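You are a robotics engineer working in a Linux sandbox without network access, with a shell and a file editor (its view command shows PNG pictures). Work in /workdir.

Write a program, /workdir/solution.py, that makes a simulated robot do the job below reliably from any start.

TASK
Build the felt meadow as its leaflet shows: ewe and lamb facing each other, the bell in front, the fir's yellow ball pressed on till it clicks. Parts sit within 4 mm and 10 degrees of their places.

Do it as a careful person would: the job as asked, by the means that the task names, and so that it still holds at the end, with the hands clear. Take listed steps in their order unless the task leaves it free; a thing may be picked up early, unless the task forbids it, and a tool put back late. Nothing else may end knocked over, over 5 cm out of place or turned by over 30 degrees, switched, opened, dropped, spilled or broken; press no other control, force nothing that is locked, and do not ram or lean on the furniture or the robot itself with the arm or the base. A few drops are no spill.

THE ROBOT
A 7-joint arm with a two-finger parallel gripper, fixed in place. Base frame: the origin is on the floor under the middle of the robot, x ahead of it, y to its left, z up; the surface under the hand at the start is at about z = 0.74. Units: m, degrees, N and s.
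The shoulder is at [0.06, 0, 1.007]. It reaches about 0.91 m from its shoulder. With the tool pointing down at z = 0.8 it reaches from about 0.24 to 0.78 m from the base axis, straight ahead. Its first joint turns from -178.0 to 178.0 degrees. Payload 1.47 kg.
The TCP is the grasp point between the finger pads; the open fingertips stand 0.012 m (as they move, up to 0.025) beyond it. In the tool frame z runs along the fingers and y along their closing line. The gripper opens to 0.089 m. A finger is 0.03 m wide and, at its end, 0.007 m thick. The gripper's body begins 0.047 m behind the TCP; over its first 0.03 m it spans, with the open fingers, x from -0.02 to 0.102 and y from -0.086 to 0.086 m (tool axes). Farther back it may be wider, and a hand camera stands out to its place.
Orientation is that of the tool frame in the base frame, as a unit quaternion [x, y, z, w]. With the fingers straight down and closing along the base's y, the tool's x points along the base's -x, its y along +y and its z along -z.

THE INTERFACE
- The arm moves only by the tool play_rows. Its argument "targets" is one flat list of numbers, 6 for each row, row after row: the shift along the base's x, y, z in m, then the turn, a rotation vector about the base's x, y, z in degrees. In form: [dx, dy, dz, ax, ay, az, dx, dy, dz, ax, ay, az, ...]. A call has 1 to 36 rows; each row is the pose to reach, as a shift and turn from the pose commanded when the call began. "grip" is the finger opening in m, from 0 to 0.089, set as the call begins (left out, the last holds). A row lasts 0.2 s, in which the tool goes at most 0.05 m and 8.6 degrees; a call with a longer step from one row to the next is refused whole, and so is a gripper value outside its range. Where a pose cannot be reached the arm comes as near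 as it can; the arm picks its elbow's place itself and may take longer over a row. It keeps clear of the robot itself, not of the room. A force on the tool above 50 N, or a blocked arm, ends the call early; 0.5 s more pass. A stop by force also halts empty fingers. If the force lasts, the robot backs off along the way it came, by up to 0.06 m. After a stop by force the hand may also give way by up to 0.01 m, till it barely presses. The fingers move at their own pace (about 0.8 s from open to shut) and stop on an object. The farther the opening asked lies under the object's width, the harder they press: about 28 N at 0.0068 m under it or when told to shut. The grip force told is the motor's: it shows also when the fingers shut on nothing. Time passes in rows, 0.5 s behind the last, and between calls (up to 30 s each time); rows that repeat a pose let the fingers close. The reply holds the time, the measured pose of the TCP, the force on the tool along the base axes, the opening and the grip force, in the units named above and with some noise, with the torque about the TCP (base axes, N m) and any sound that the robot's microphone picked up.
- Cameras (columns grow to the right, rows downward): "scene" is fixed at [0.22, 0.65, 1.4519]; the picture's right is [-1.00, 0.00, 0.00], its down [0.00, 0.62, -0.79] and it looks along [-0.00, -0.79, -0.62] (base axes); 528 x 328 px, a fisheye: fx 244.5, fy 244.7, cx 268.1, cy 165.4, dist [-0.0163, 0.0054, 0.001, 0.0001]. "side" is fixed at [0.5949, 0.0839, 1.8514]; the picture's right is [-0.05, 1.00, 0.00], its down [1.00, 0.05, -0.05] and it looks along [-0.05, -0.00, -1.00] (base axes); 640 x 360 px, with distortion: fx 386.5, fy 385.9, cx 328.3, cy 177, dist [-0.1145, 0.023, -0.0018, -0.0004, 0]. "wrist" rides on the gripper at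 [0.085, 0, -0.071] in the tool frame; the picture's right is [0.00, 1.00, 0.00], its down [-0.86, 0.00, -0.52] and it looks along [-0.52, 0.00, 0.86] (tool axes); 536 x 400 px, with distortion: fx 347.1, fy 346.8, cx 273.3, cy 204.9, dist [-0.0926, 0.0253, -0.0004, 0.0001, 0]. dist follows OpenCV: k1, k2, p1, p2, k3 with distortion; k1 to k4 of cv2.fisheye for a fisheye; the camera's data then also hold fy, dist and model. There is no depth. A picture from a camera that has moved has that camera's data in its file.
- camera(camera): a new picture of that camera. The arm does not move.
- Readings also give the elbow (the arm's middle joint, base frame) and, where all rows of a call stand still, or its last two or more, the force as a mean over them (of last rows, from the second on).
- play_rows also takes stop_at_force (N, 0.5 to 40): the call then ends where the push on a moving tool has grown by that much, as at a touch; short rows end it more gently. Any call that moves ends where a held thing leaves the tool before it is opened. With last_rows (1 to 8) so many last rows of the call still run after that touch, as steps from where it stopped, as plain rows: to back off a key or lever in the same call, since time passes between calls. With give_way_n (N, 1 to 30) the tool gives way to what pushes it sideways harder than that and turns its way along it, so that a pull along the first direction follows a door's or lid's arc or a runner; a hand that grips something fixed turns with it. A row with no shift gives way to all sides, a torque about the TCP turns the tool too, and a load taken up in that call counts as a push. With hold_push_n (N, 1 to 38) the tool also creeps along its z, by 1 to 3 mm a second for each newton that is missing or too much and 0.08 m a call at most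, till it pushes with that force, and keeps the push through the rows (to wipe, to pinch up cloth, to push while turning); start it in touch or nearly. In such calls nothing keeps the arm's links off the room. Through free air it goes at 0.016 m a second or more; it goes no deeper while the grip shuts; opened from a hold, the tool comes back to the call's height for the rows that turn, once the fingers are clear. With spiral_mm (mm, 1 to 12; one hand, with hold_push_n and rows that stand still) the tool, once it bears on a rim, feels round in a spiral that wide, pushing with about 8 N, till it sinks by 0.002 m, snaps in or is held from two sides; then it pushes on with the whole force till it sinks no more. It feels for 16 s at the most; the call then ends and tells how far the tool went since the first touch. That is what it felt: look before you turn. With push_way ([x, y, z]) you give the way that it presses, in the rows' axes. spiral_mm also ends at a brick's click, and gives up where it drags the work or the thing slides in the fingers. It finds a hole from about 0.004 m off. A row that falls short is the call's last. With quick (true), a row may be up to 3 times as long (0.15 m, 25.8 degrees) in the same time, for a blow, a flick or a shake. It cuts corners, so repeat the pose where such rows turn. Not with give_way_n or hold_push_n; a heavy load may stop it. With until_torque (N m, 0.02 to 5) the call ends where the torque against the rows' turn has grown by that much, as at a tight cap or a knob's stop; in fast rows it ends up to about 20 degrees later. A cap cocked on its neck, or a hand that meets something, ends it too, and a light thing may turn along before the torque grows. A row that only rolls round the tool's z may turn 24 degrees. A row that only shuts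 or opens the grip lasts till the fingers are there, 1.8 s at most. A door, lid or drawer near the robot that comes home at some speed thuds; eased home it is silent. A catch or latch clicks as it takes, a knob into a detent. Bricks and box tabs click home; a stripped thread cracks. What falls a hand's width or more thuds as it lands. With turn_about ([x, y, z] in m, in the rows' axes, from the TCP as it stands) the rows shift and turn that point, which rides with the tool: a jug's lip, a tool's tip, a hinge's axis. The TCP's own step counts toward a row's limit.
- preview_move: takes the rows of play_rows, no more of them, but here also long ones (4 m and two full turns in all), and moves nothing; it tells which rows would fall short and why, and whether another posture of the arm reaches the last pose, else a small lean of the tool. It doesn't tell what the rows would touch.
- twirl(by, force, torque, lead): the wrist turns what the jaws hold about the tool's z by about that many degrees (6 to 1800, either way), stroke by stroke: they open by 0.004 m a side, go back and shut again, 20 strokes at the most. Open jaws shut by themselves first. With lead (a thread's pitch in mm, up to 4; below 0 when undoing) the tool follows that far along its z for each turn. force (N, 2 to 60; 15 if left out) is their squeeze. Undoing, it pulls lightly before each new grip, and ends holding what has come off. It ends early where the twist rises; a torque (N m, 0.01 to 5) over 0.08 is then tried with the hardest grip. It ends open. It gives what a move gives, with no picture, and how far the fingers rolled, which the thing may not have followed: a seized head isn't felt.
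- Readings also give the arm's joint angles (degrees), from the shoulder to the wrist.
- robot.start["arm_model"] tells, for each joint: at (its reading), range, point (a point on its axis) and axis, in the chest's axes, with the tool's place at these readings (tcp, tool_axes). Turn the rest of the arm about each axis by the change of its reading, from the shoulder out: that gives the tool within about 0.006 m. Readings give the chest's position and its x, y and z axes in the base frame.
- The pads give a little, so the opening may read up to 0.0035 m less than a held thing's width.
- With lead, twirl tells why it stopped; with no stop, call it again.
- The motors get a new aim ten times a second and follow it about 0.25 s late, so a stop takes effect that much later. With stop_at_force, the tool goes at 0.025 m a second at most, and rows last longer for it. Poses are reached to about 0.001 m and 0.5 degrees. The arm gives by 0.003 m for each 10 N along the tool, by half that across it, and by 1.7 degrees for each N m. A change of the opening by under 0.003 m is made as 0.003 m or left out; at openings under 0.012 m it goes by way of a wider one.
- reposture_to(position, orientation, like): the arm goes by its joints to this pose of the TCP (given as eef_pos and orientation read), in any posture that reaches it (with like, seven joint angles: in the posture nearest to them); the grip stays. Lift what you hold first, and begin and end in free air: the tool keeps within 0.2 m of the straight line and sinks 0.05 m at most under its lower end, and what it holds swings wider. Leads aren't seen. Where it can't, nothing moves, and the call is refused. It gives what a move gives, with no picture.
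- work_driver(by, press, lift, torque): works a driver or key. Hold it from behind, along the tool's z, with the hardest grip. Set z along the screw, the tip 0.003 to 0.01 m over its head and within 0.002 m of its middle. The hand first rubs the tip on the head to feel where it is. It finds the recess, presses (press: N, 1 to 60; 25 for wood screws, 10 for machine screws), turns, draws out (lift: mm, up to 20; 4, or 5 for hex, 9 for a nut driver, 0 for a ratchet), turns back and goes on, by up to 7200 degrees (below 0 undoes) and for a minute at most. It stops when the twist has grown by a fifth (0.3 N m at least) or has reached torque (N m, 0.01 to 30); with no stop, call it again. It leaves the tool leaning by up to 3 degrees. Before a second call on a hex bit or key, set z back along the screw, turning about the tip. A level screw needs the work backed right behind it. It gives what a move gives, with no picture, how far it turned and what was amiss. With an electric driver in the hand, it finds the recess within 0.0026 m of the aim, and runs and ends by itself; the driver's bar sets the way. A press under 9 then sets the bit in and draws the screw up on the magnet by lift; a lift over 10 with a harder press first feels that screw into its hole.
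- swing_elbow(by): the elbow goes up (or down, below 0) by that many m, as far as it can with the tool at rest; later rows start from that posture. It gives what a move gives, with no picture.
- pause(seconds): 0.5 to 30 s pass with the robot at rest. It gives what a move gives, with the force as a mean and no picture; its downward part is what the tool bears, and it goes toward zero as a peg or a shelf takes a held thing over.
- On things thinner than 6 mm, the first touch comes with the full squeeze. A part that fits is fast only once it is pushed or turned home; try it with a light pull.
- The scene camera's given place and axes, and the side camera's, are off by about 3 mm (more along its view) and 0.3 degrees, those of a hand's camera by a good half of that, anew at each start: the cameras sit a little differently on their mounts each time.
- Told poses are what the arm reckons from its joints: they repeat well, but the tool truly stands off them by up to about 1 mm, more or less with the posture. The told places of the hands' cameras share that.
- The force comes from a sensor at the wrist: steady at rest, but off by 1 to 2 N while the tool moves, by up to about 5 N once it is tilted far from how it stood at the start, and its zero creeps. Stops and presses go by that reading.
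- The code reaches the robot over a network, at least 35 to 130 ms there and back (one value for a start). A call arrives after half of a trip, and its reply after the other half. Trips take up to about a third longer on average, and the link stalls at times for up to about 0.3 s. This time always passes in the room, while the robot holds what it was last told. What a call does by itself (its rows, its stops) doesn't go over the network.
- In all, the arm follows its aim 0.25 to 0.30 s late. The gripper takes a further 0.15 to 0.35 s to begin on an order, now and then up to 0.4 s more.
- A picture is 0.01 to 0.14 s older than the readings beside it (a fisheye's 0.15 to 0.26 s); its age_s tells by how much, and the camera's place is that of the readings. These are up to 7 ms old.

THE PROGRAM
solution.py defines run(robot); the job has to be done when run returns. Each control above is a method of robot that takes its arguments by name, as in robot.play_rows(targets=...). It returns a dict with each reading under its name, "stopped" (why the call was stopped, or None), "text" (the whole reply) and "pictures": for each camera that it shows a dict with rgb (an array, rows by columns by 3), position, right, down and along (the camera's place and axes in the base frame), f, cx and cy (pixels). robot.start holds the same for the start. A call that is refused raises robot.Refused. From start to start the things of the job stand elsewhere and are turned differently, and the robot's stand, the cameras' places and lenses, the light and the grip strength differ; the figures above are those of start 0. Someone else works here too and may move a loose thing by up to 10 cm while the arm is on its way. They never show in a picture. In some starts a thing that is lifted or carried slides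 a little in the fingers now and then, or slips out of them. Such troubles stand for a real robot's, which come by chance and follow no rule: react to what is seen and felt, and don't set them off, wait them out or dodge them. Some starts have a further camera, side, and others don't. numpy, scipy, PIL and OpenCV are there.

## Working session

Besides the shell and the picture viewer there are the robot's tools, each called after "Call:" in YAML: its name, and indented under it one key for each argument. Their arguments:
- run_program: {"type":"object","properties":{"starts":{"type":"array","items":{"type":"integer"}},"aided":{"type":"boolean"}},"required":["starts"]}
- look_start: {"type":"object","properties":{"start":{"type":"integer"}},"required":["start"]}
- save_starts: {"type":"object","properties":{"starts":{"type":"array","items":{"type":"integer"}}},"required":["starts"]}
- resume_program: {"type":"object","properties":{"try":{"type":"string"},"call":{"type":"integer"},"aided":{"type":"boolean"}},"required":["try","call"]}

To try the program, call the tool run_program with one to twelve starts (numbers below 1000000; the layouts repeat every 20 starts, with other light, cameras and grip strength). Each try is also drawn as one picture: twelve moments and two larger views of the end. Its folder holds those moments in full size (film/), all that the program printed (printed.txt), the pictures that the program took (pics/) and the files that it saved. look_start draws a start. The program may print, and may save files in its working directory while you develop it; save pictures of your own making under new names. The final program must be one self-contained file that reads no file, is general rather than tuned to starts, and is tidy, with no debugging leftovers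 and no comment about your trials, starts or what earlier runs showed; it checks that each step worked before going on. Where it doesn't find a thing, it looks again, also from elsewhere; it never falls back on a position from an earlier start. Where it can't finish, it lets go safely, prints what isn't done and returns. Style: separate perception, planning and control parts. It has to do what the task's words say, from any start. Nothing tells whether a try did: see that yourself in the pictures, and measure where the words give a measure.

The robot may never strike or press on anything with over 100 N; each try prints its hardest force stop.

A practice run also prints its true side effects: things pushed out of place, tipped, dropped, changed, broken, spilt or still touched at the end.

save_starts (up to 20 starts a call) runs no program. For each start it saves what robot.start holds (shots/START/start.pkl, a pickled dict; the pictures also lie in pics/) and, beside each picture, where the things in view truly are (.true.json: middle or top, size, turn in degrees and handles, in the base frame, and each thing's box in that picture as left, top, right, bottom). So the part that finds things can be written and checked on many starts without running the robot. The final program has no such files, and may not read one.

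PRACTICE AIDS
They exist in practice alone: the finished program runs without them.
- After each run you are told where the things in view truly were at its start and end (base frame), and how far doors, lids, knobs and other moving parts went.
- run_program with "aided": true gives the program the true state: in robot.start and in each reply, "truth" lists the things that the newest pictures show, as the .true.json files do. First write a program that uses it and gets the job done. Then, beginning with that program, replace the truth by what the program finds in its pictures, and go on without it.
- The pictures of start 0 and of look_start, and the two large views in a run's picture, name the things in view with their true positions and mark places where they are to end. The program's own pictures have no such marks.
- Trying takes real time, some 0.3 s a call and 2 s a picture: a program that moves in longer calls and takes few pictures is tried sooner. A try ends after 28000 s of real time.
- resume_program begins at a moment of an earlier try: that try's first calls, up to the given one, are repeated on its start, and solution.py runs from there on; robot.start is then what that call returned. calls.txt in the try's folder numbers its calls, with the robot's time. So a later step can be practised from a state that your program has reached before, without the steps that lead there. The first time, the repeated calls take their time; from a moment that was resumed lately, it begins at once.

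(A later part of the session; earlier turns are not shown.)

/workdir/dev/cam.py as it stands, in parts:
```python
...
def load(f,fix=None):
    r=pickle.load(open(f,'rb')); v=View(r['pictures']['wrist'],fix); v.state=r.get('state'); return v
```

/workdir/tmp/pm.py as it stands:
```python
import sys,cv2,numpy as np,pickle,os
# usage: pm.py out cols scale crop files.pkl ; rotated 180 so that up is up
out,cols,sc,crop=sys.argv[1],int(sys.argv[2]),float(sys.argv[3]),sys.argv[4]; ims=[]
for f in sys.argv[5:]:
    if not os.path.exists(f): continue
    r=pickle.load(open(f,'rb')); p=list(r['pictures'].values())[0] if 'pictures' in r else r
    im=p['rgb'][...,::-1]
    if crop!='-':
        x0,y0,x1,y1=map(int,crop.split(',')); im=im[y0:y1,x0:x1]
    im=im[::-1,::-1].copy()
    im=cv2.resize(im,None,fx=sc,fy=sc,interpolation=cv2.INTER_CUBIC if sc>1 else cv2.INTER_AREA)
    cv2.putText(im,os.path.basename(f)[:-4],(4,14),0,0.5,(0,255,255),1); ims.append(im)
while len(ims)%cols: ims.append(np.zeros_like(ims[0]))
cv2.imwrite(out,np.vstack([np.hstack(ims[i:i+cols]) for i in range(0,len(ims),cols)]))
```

```bash
cd /workdir; cut -c1-150 runs/014_start9/log.txt; grep -E "touch|press|click|sound" runs/014_start49/log.txt | cut -c1-130;  python tmp/pm.py tmp/a.png 4 1.6 140,170,410,400 runs/014_start{9,49}/{ball_free,press04,ball_pressed,ball_done}.pkl
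```

```text
trunk shut   t=14 p=[ 390.6 -310.2  875.5] ang=[179.9  -0.2  -0.1] F=[-0.43, -0.01, 0.44] T=[0.0, -0.07, 0.01] w=0.008 gf=27.9 
trunk d=12.2 t=30 p=[395.8  24.5 881.5] ang=[179.9  -0.    0. ] F=[-0.3, -0.3, 0.9] T=[0.06, -0.07, 0.02] w=0.008 gf=27.6 9: the force on the tool cha
ball shut    t=45 p=[ 384.7 -406.9  776.7] ang=[120.   -0.1   0.1] F=[-0.09, 0.23, 0.41] T=[-0.04, -0.01, 0.01] w=0.0188 gf=4.7 
touch        t=58 p=[397.   24.9 911.4] ang=[179.9   0.1  -0.1] F=[-0.1, 0.0, 0.6] T=[0.0, -0.03, 0.01] w=0.0188 gf=4.3 7: the force on the tool chang
touch        t=59 p=[396.2  24.3 911.2] ang=[-180.    -0.1    0.1] F=[-0.2, -0.2, 0.8] T=[0.03, -0.04, 0.01] w=0.0188 gf=4.6 4: the force on the tool 
shut         t=63 p=[396.1  24.8 942.9] ang=[179.9  -0.1   0.1] F=[-0.08, 0.25, 0.41] T=[-0.04, -0.01, 0.0] w=0.0 gf=21.8 
touch        t=68 p=[396.3  23.7 923.5] ang=[180.    0.1   0.1] F=[-0.4, 0.1, 1.2] T=[-0.02, -0.06, 0.01] w=0.0 gf=20.7 11: the force on the tool chan
press        t=69 p=[396.2  25.4 923.6] ang=[-180.    -0.1    0.1] F=[-0.3, 0.0, 3.8] T=[0.02, -0.05, 0.01] w=0.0 gf=21.0 
press        t=70 p=[396.9  24.3 923. ] ang=[180.   -0.1  -0.2] F=[-0.2, 0.0, 7.0] T=[0.05, -0.02, 0.02] w=0.0 gf=20.9 
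press        t=71 p=[395.3  24.3 919.1] ang=[-180.     0.1   -0.2] F=[0.0, 0.0, 4.0] T=[0.02, 0.0, 0.02] w=0.0 gf=21.1 
press        t=72 p=[397.2  24.3 919.1] ang=[180.   -0.1  -0.2] F=[-0.4, 0.0, 7.9] T=[0.04, -0.07, 0.01] w=0.0 gf=21.3 
press        t=73 p=[396.1  23.9 919. ] ang=[-180.    -0.3    0.2] F=[-0.3, -0.3, 9.4] T=[0.09, -0.04, 0.01] w=0.0 gf=20.7 
press        t=74 p=[397.1  25.  918.8] ang=[-179.9    0.1    0.1] F=[-0.2, 0.0, 12.8] T=[0.07, -0.03, 0.01] w=0.0 gf=21.0 
press        t=75 p=[396.1  24.2 917.1] ang=[179.7   0.   -0.1] F=[-0.3, 0.0, 13.1] T=[0.08, -0.05, 0.01] w=0.0 gf=21.2 
      | heard: snap
press        t=76 p=[396.4  24.  917.1] ang=[-179.8   -0.2    0. ] F=[-0.4, 0.1, 16.2] T=[0.07, -0.06, 0.01] w=0.0 gf=21.5 
press        t=77 p=[396.9  25.6 917.2] ang=[179.8  -0.1  -0.1] F=[-0.3, 0.1, 19.5] T=[0.1, -0.05, 0.01] w=0.0 gf=21.1 
press        t=78 p=[396.4  23.8 916.8] ang=[179.7  -0.2  -0.1] F=[-0.3, 0.2, 23.0] T=[0.09, -0.02, 0.02] w=0.0 gf=21.3 
press        t=79 p=[397.2  24.7 916.9] ang=[-179.7   -0.2    0.2] F=[-0.5, 0.2, 26.3] T=[0.1, -0.02, 0.01] w=0.0 gf=20.2 
press        t=80 p=[397.1  24.4 916.8] ang=[-179.8   -0.3    0.2] F=[-0.6, 0.0, 29.4] T=[0.15, -0.03, 0.02] w=0.0 gf=20.9 
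press        t=81 p=[396.4  24.6 916.9] ang=[179.9  -0.2  -0.2] F=[0.2, 0.1, 32.4] T=[0.17, 0.01, 0.01] w=0.0 gf=21.1 
press        t=82 p=[396.8  24.2 916.7] ang=[179.9  -0.2  -0.1] F=[-0.2, 0.0, 35.7] T=[0.16, 0.03, 0.01] w=0.0 gf=20.8 
press        t=83 p=[396.7  24.3 916.7] ang=[-180.    -0.    -0.3] F=[0.0, 0.5, 39.0] T=[0.13, 0.0, 0.01] w=0.0 gf=20.6 
press        t=84 p=[397.2  24.6 916.6] ang=[-179.9   -0.1    0.1] F=[-0.2, 0.1, 42.6] T=[0.2, 0.03, 0.01] w=0.0 gf=20.3 
press        t=85 p=[396.6  24.6 916.6] ang=[-179.9   -0.3    0.1] F=[-0.4, 0.1, 46.1] T=[0.23, -0.01, 0.0] w=0.0 gf=21.2 
time: 85.0
eef_pos: [0.3966, 0.0246, 0.9166]
orientation: [1.0, 0.001, 0.003, 0.001]
force: [-0.4, 0.1, 46.1]
wrist_torque: [0.23, -0.01, 0.0]
grip_width: 0.0
gripper_force: 21.2
joint angles: [-14.0, -23.5, 17.6, 147.6, 8.3, 54.9, -2.7]
elbow: [-0.0049, 0.0328, 1.2961]
joints allow a turn about the tool's z of: [220.0, -230.0]
chest position: [-0.0006, -0.0001, 1.0069]
chest axes: [[1.0, 0.0, 0.0006], [0.0, 1.0, 0.0], [-0.0006, 0.0, 1.0]] ['stopped', 'text', 'time', 'eef_pos', 'orientation', 'force', 'wrist_torque', 
off [-0.0114 -0.0016 -0.0268]
 cmd [ 0.  0. -3.] err [0.  0.2 0.5] [0. 0. 0.] [-22.2, -9.5, 14.7, 130.2, 2.6, 59.2, 11.2]
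 cmd [ 0.  0. -6.] err [0.  0.1 0.2] [ 0.   0.1 -0. ] [-22.2, -9.2, 14.7, 130.5, 2.6, 58.7, 11.2]
 cmd [ 0.  0. -9.] err [-0.6  0.4  0.2] [ 0.   0.1 -0. ] [-22.1, -9.1, 14.8, 131.0, 2.6, 58.1, 11.3]
 cmd [  0.   0. -12.] err [-0.4  0.5  0.2] [0. 0. 0.] [-22.1, -8.9, 14.8, 131.3, 2.5, 57.6, 11.3]
 cmd [  0.   0. -15.] err [-0.6  0.6  0.4] [0. 0. 0.] [-22.1, -8.7, 14.8, 131.6, 2.5, 57.1, 11.4]
 cmd [  0.   0. -18.] err [-0.7  0.5  0.5] [ 0.   0.1 -0. ] [-22.1, -8.5, 14.8, 131.9, 2.4, 56.6, 11.4]
 cmd [0. 0. 0.] err [0.  0.2 0.9] [0. 0. 0.] [-22.0, -9.7, 14.5, 129.9, 2.7, 59.8, 11.2]
 cmd [ 0.  0. -3.] err [0.2 0.2 0.4] [0. 0. 0.] [-22.0, -9.4, 14.6, 130.3, 2.6, 59.2, 11.3]
 cmd [ 0.  0. -6.] err [-0.2  0.3  0.2] [ 0.   0.1 -0. ] [-21.9, -9.2, 14.6, 130.6, 2.6, 58.7, 11.3]
 cmd [ 0.  0. -9.] err [-0.2  0.3  0.4] [ 0.   0.1 -0. ] [-21.9, -9.1, 14.6, 130.9, 2.5, 58.2, 11.3]
 cmd [  0.   0. -12.] err [-0.2  0.4  0.4] [0. 0. 0.] [-21.9, -8.8, 14.6, 131.2, 2.5, 57.6, 11.4]
 cmd [  0.   0. -15.] err [-0.1  0.3  0.2] [0. 0. 0.] [-21.9, -8.6, 14.6, 131.5, 2.4, 57.1, 11.4]
 cmd [  0.   0. -18.] err [0.  0.3 0.1] [ 0.   0.1 -0. ] [-21.9, -8.3, 14.6, 131.8, 2.3, 56.6, 11.5]
 cmd [0. 0. 0.] err [0.3 0.4 0.7] [0. 0. 0.] [-21.8, -9.6, 14.4, 129.9, 2.6, 59.7, 11.3]
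 cmd [  0.   0. -10.] err [-0.3  0.4  0.4] [ 0.   0.1 -0. ] [-21.7, -9.0, 14.4, 131.0, 2.5, 58.0, 11.4]
 cmd [  0.   0. -10.] err [-0.3  0.4  0.6] [0. 0. 0.] [-21.7, -9.0, 14.4, 131.0, 2.5, 58.0, 11.4]
 cmd [  0.   0. -10.] err [-0.2  0.4  0.6] [0. 0. 0.] [-21.7, -9.0, 14.4, 131.0, 2.5, 58.0, 11.4]
 cmd [  0.   0. -10.] err [-0.3  0.4  0.6] [0. 0. 0.] [-21.7, -9.0, 14.4, 131.0, 2.5, 58.0, 11.4]
 cmd [  0.3   0.  -10. ] err [-0.6  0.4  0.6] [0. 0. 0.] [-21.7, -9.0, 14.4, 131.0, 2.5, 58.0, 11.4]
 cmd [  0.6   0.  -10. ] err [-0.8  0.4  0.6] [0. 0. 0.] [-21.7, -9.0, 14.4, 131.0, 2.5, 58.0, 11.4]
 cmd [  0.9   0.  -10. ] err [-0.1  0.1  0.5] [0. 0. 0.] [-21.7, -8.8, 14.4, 130.8, 2.4, 58.0, 11.4]
 cmd [  1.2   0.  -10. ] err [-0.5  0.2  0.5] [0. 0. 0.] [-21.7, -8.8, 14.4, 130.8, 2.4, 58.0, 11.4]
 cmd [  1.5   0.  -10. ] err [-0.8  0.1  0.5] [0. 0. 0.] [-21.7, -8.8, 14.4, 130.8, 2.4, 58.0, 11.4]
 cmd [  1.8   0.  -10. ] err [0.2 0.5 0.7] [0. 0. 0.] [-21.7, -8.6, 14.5, 130.6, 2.4, 58.1, 11.5]
 cmd [  1.5   0.  -10. ] err [0.5 0.4 0.7] [0. 0. 0.] [-21.7, -8.6, 14.5, 130.6, 2.4, 58.0, 11.5]
 cmd [  1.2   0.  -10. ] err [-0.6 -0.1  0.7] [0. 0. 0.] [-21.7, -8.8, 14.4, 130.8, 2.4, 58.0, 11.4]
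 cmd [  0.9   0.  -10. ] err [-0.3  0.   0.7] [0. 0. 0.] [-21.7, -8.8, 14.4, 130.8, 2.4, 58.0, 11.4]
 cmd [  0.6   0.  -10. ] err [-0.   0.   0.7] [0. 0. 0.] [-21.7, -8.8, 14.4, 130.8, 2.4, 58.0, 11.4]
 cmd [  0.3   0.  -10. ] err [-0.5  0.4  0.8] [0. 0. 0.] [-21.7, -9.0, 14.4, 131.0, 2.5, 58.0, 11.4]
 cmd [ -0.   0. -10.] err [-0.2  0.4  0.8] [0. 0. 0.] [-21.7, -9.0, 14.4, 131.0, 2.5, 58.0, 11.4]
 cmd [ -0.    0.3 -10. ] err [-0.2  0.1  0.8] [0. 0. 0.] [-21.7, -9.0, 14.4, 131.0, 2.5, 58.0, 11.4]
 cmd [ -0.    0.6 -10. ] err [-0.2 -0.2  0.8] [0. 0. 0.] [-21.7, -9.0, 14.4, 131.0, 2.5, 58.0, 11.4]
 cmd [ -0.    0.9 -10. ] err [0.1 0.4 0.9] [0. 0. 0.] [-21.6, -9.0, 14.5, 131.0, 2.5, 58.0, 11.5]
 cmd [ -0.    1.2 -10. ] err [ 0.1 -0.   0.8] [0. 0. 0.] [-21.6, -9.0, 14.5, 131.0, 2.5, 58.0, 11.5]
 cmd [ -0.    1.5 -10. ] err [ 0.1 -0.3  0.8] [0. 0. 0.] [-21.6, -9.0, 14.5, 131.0, 2.5, 58.0, 11.5]
 cmd [ -0.    1.8 -10. ] err [-0.8  0.1  0.8] [0. 0. 0.] [-21.6, -9.2, 14.5, 131.2, 2.5, 58.0, 11.5]
 cmd [ -0.    1.5 -10. ] err [-0.8  0.4  0.7] [0. 0. 0.] [-21.6, -9.2, 14.5, 131.1, 2.5, 58.0, 11.5]
 cmd [ -0.    1.2 -10. ] err [0.3 0.3 0.7] [0. 0. 0.] [-21.6, -9.0, 14.4, 131.0, 2.5, 58.0, 11.5]
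 cmd [ -0.    0.9 -10. ] err [0.3 0.7 0.7] [0. 0. 0.] [-21.6, -9.0, 14.4, 131.0, 2.5, 58.0, 11.5]
 cmd [ -0.    0.6 -10. ] err [-0.3 -0.1  0.8] [0. 0. 0.] [-21.7, -9.0, 14.4, 131.0, 2.5, 58.0, 11.4]
 cmd [ -0.    0.3 -10. ] err [-0.3  0.3  0.8] [0. 0. 0.] [-21.7, -9.0, 14.4, 131.0, 2.5, 58.0, 11.4]
 cmd [ -0.  -0. -10.] err [-0.3  0.6  0.8] [0. 0. 0.] [-21.7, -9.0, 14.4, 131.0, 2.5, 58.0, 11.4]
 cmd [  0.4   0.4 -13. ] err [-0.2  0.1  0.4] [0. 0. 0.] [-21.6, -8.7, 14.4, 131.3, 2.4, 57.4, 11.5]
 cmd [  0.8   0.8 -16. ] err [-0.4  0.7  0.2] [0. 0. 0.] [-21.6, -8.4, 14.5, 131.5, 2.3, 56.9, 11.6]
 cmd [  1.2   1.2 -19. ] err [-0.8  0.3  0.3] [ 0.   0.1 -0. ] [-21.6, -8.2, 14.5, 131.9, 2.3, 56.4, 11.7]
 cmd [  1.6   1.6 -22. ] err [0.4 0.5 0.3] [0. 0. 0.] [-21.5, -7.7, 14.6, 131.9, 2.2, 55.9, 11.9]
 cmd [  2.   2. -25.] err [ 0.  -0.2  0.1] [ 0.   0.1 -0. ] [-21.5, -7.4, 14.6, 132.2, 2.1, 55.4, 11.9]
 cmd [  1.6   1.6 -28. ] err [-0.3  0.8  0.2] [ 0.   0.1 -0. ] [-21.5, -7.4, 14.6, 132.6, 2.1, 54.8, 12.0]
 cmd [  1.2   1.2 -31. ] err [-0.2  0.5  0.6] [0. 0. 0.] [-21.5, -7.2, 14.5, 132.9, 2.1, 54.4, 11.9]
 cmd [  0.8   0.8 -34. ] err [-0.2 -0.1  0.5] [0. 0. 0.] [-21.5, -7.0, 14.5, 133.2, 2.0, 53.8, 11.8]
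 cmd [  0.4   0.4 -37. ] err [-0.8  0.6  0.4] [ 0.   0.1 -0. ] [-21.5, -6.9, 14.5, 133.7, 2.0, 53.3, 11.9]
 cmd [  0.   0. -40.] err [-0.9 -0.   0.5] [ 0.   0.1 -0. ] [-21.5, -6.7, 14.4, 134.0, 1.9, 52.8, 11.8]
touch        t=58 p=[396.8  24.4 910.7] ang=[-179.9    0.     0.3] F=[-0.2, 0.3, 1.1] T=[-0.03, -0.02, 0.0] w=0.019 gf=4.5 8: the 
touch        t=60 p=[396.7  24.7 910.7] ang=[-179.9    0.     0.3] F=[0.0, 0.2, 1.0] T=[-0.03, -0.01, 0.0] w=0.019 gf=4.9 5: the f
touch        t=72 p=[397.   24.2 920.2] ang=[179.5   0.   -0.2] F=[-0.1, 0.2, 1.3] T=[-0.02, -0.01, 0.0] w=0.0 gf=22.1 15: the for
press        t=73 p=[396.5  25.  920. ] ang=[-179.9   -0.2    0.2] F=[-0.3, 0.2, 3.6] T=[-0.01, -0.03, -0.01] w=0.0 gf=21.9 
press        t=74 p=[396.8  23.9 919.9] ang=[-179.9   -0.2   -0.3] F=[-0.1, 0.1, 7.0] T=[-0.02, -0.01, 0.0] w=0.0 gf=21.7 
press        t=75 p=[397.2  24.7 919.5] ang=[-179.9   -0.1    0.1] F=[-0.3, 0.1, 10.2] T=[-0.01, -0.04, 0.0] w=0.0 gf=21.6 
press        t=76 p=[395.9  24.5 919.3] ang=[-179.9   -0.2    0.1] F=[-0.1, 0.0, 11.9] T=[-0.01, -0.01, -0.01] w=0.0 gf=22.0 
press        t=77 p=[396.8  23.9 919.1] ang=[179.7  -0.    0. ] F=[-0.1, 0.3, 15.3] T=[-0.04, -0.01, -0.01] w=0.0 gf=21.6 
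press        t=78 p=[397.   24.8 918.2] ang=[-179.8   -0.3   -0.1] F=[-0.1, 0.3, 16.8] T=[-0.01, 0.0, 0.0] w=0.0 gf=21.5 
press        t=79 p=[395.9  24.4 918.2] ang=[-179.8   -0.3    0.2] F=[0.1, 0.0, 20.2] T=[0.03, 0.01, 0.0] w=0.0 gf=22.0 
press        t=80 p=[397.7  24.5 918.2] ang=[179.7   0.   -0.1] F=[-0.4, 0.1, 23.4] T=[0.02, -0.04, -0.01] w=0.0 gf=22.5 
press        t=81 p=[396.4  24.4 918.1] ang=[179.7  -0.2  -0.1] F=[-0.3, 0.3, 26.6] T=[0.0, -0.04, -0.01] w=0.0 gf=21.8 
press        t=82 p=[396.7  24.9 918.1] ang=[-179.7   -0.2    0.1] F=[-0.3, 0.1, 30.0] T=[0.03, -0.04, -0.01] w=0.0 gf=22.0 
press        t=83 p=[397.2  24.6 918. ] ang=[-179.7   -0.    -0.2] F=[-0.3, 0.1, 33.3] T=[0.02, -0.03, 0.0] w=0.0 gf=22.1 
press        t=84 p=[396.9  23.4 918.2] ang=[179.9  -0.    0. ] F=[0.0, 0.2, 36.3] T=[0.05, 0.03, 0.01] w=0.0 gf=22.0 
press        t=85 p=[397.   24.9 917.9] ang=[179.9  -0.3   0.1] F=[-0.6, 0.4, 39.9] T=[-0.02, -0.02, 0.0] w=0.0 gf=21.7 
press        t=86 p=[397.2  24.5 917.8] ang=[179.9  -0.    0.2] F=[-0.3, 0.5, 43.5] T=[0.0, -0.02, 0.0] w=0.0 gf=22.0 
press        t=87 p=[396.7  23.9 917.8] ang=[180.   -0.1  -0.3] F=[-0.4, 0.2, 46.7] T=[0.01, -0.02, 0.01] w=0.0 gf=22.0 
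```

View /workdir/tmp/a.png

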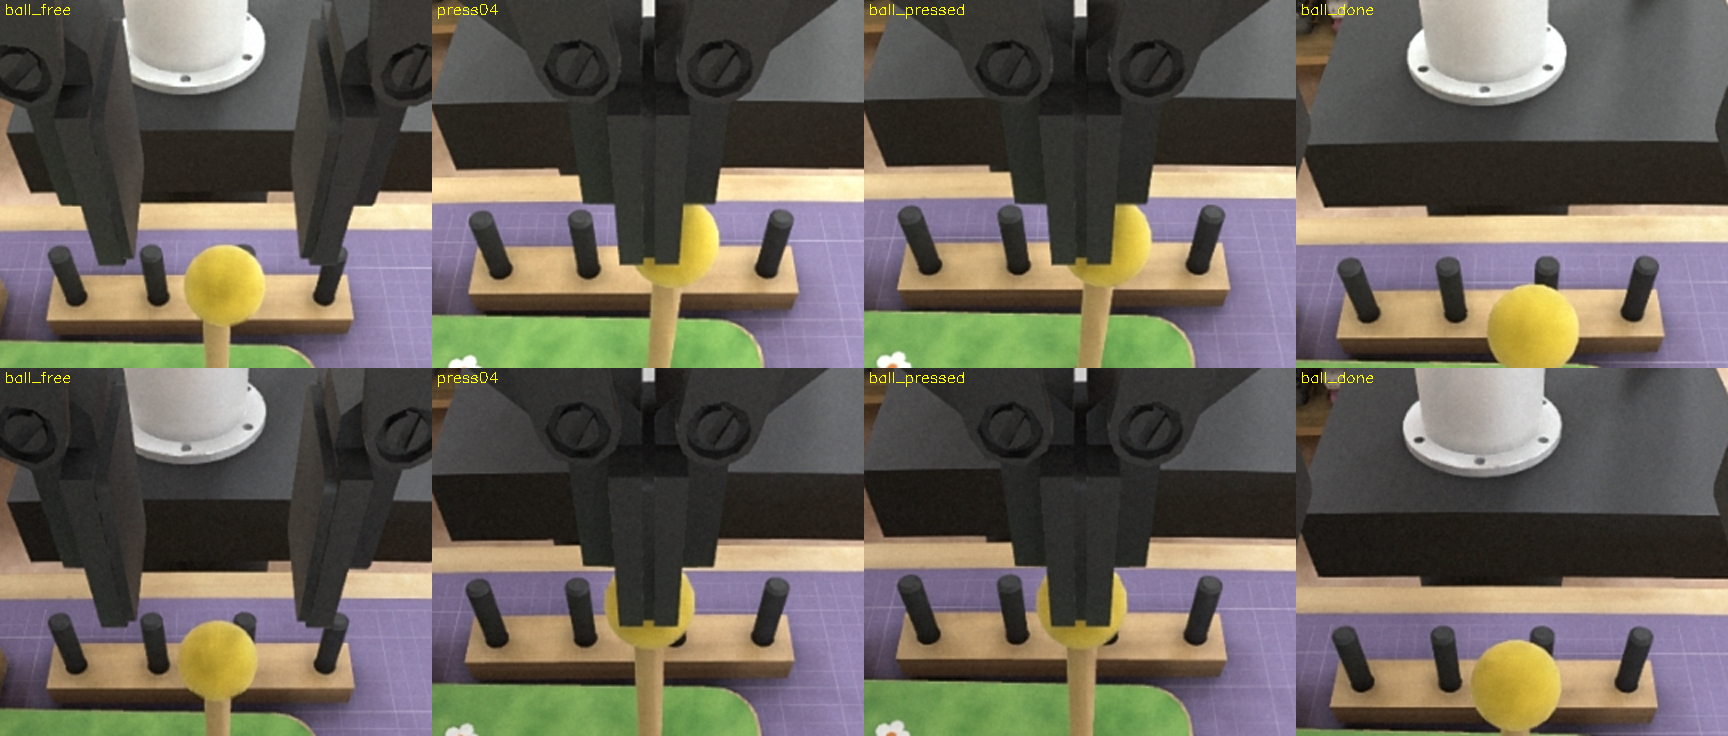

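```bash
cd /workdir && grep -B1 heard runs/014_start49/log.txt | cut -c1-130; grep -h "heard" runs/*/printed.txt | sort | uniq -c; python - <<'EOF'
import pickle
r=pickle.load(open('runs/014_start9/press04.pkl','rb')); print(r.keys(), r['state'].keys())
EOF
python tmp/pm.py tmp/a.png 3 1 - runs/005_start17/fing{70,55,40,25,12,00}.pkl; python tmp/ortho.py
```

```text
press        t=78 p=[397.   24.8 918.2] ang=[-179.8   -0.3   -0.1] F=[-0.1, 0.3, 16.8] T=[-0.01, 0.0, 0.0] w=0.0 gf=21.5 
      | heard: snap
dict_keys(['stopped', 'text', 'taken', 'pictures', 'state']) dict_keys(['stopped', 'text', 'time', 'eef_pos', 'orientation', 'force', 'wrist_torque', 'grip_width', 'gripper_force', 'joint angles', 'elbow', "joints allow a turn about the tool's z of", 'chest position', 'chest axes', 'pictures'])
```

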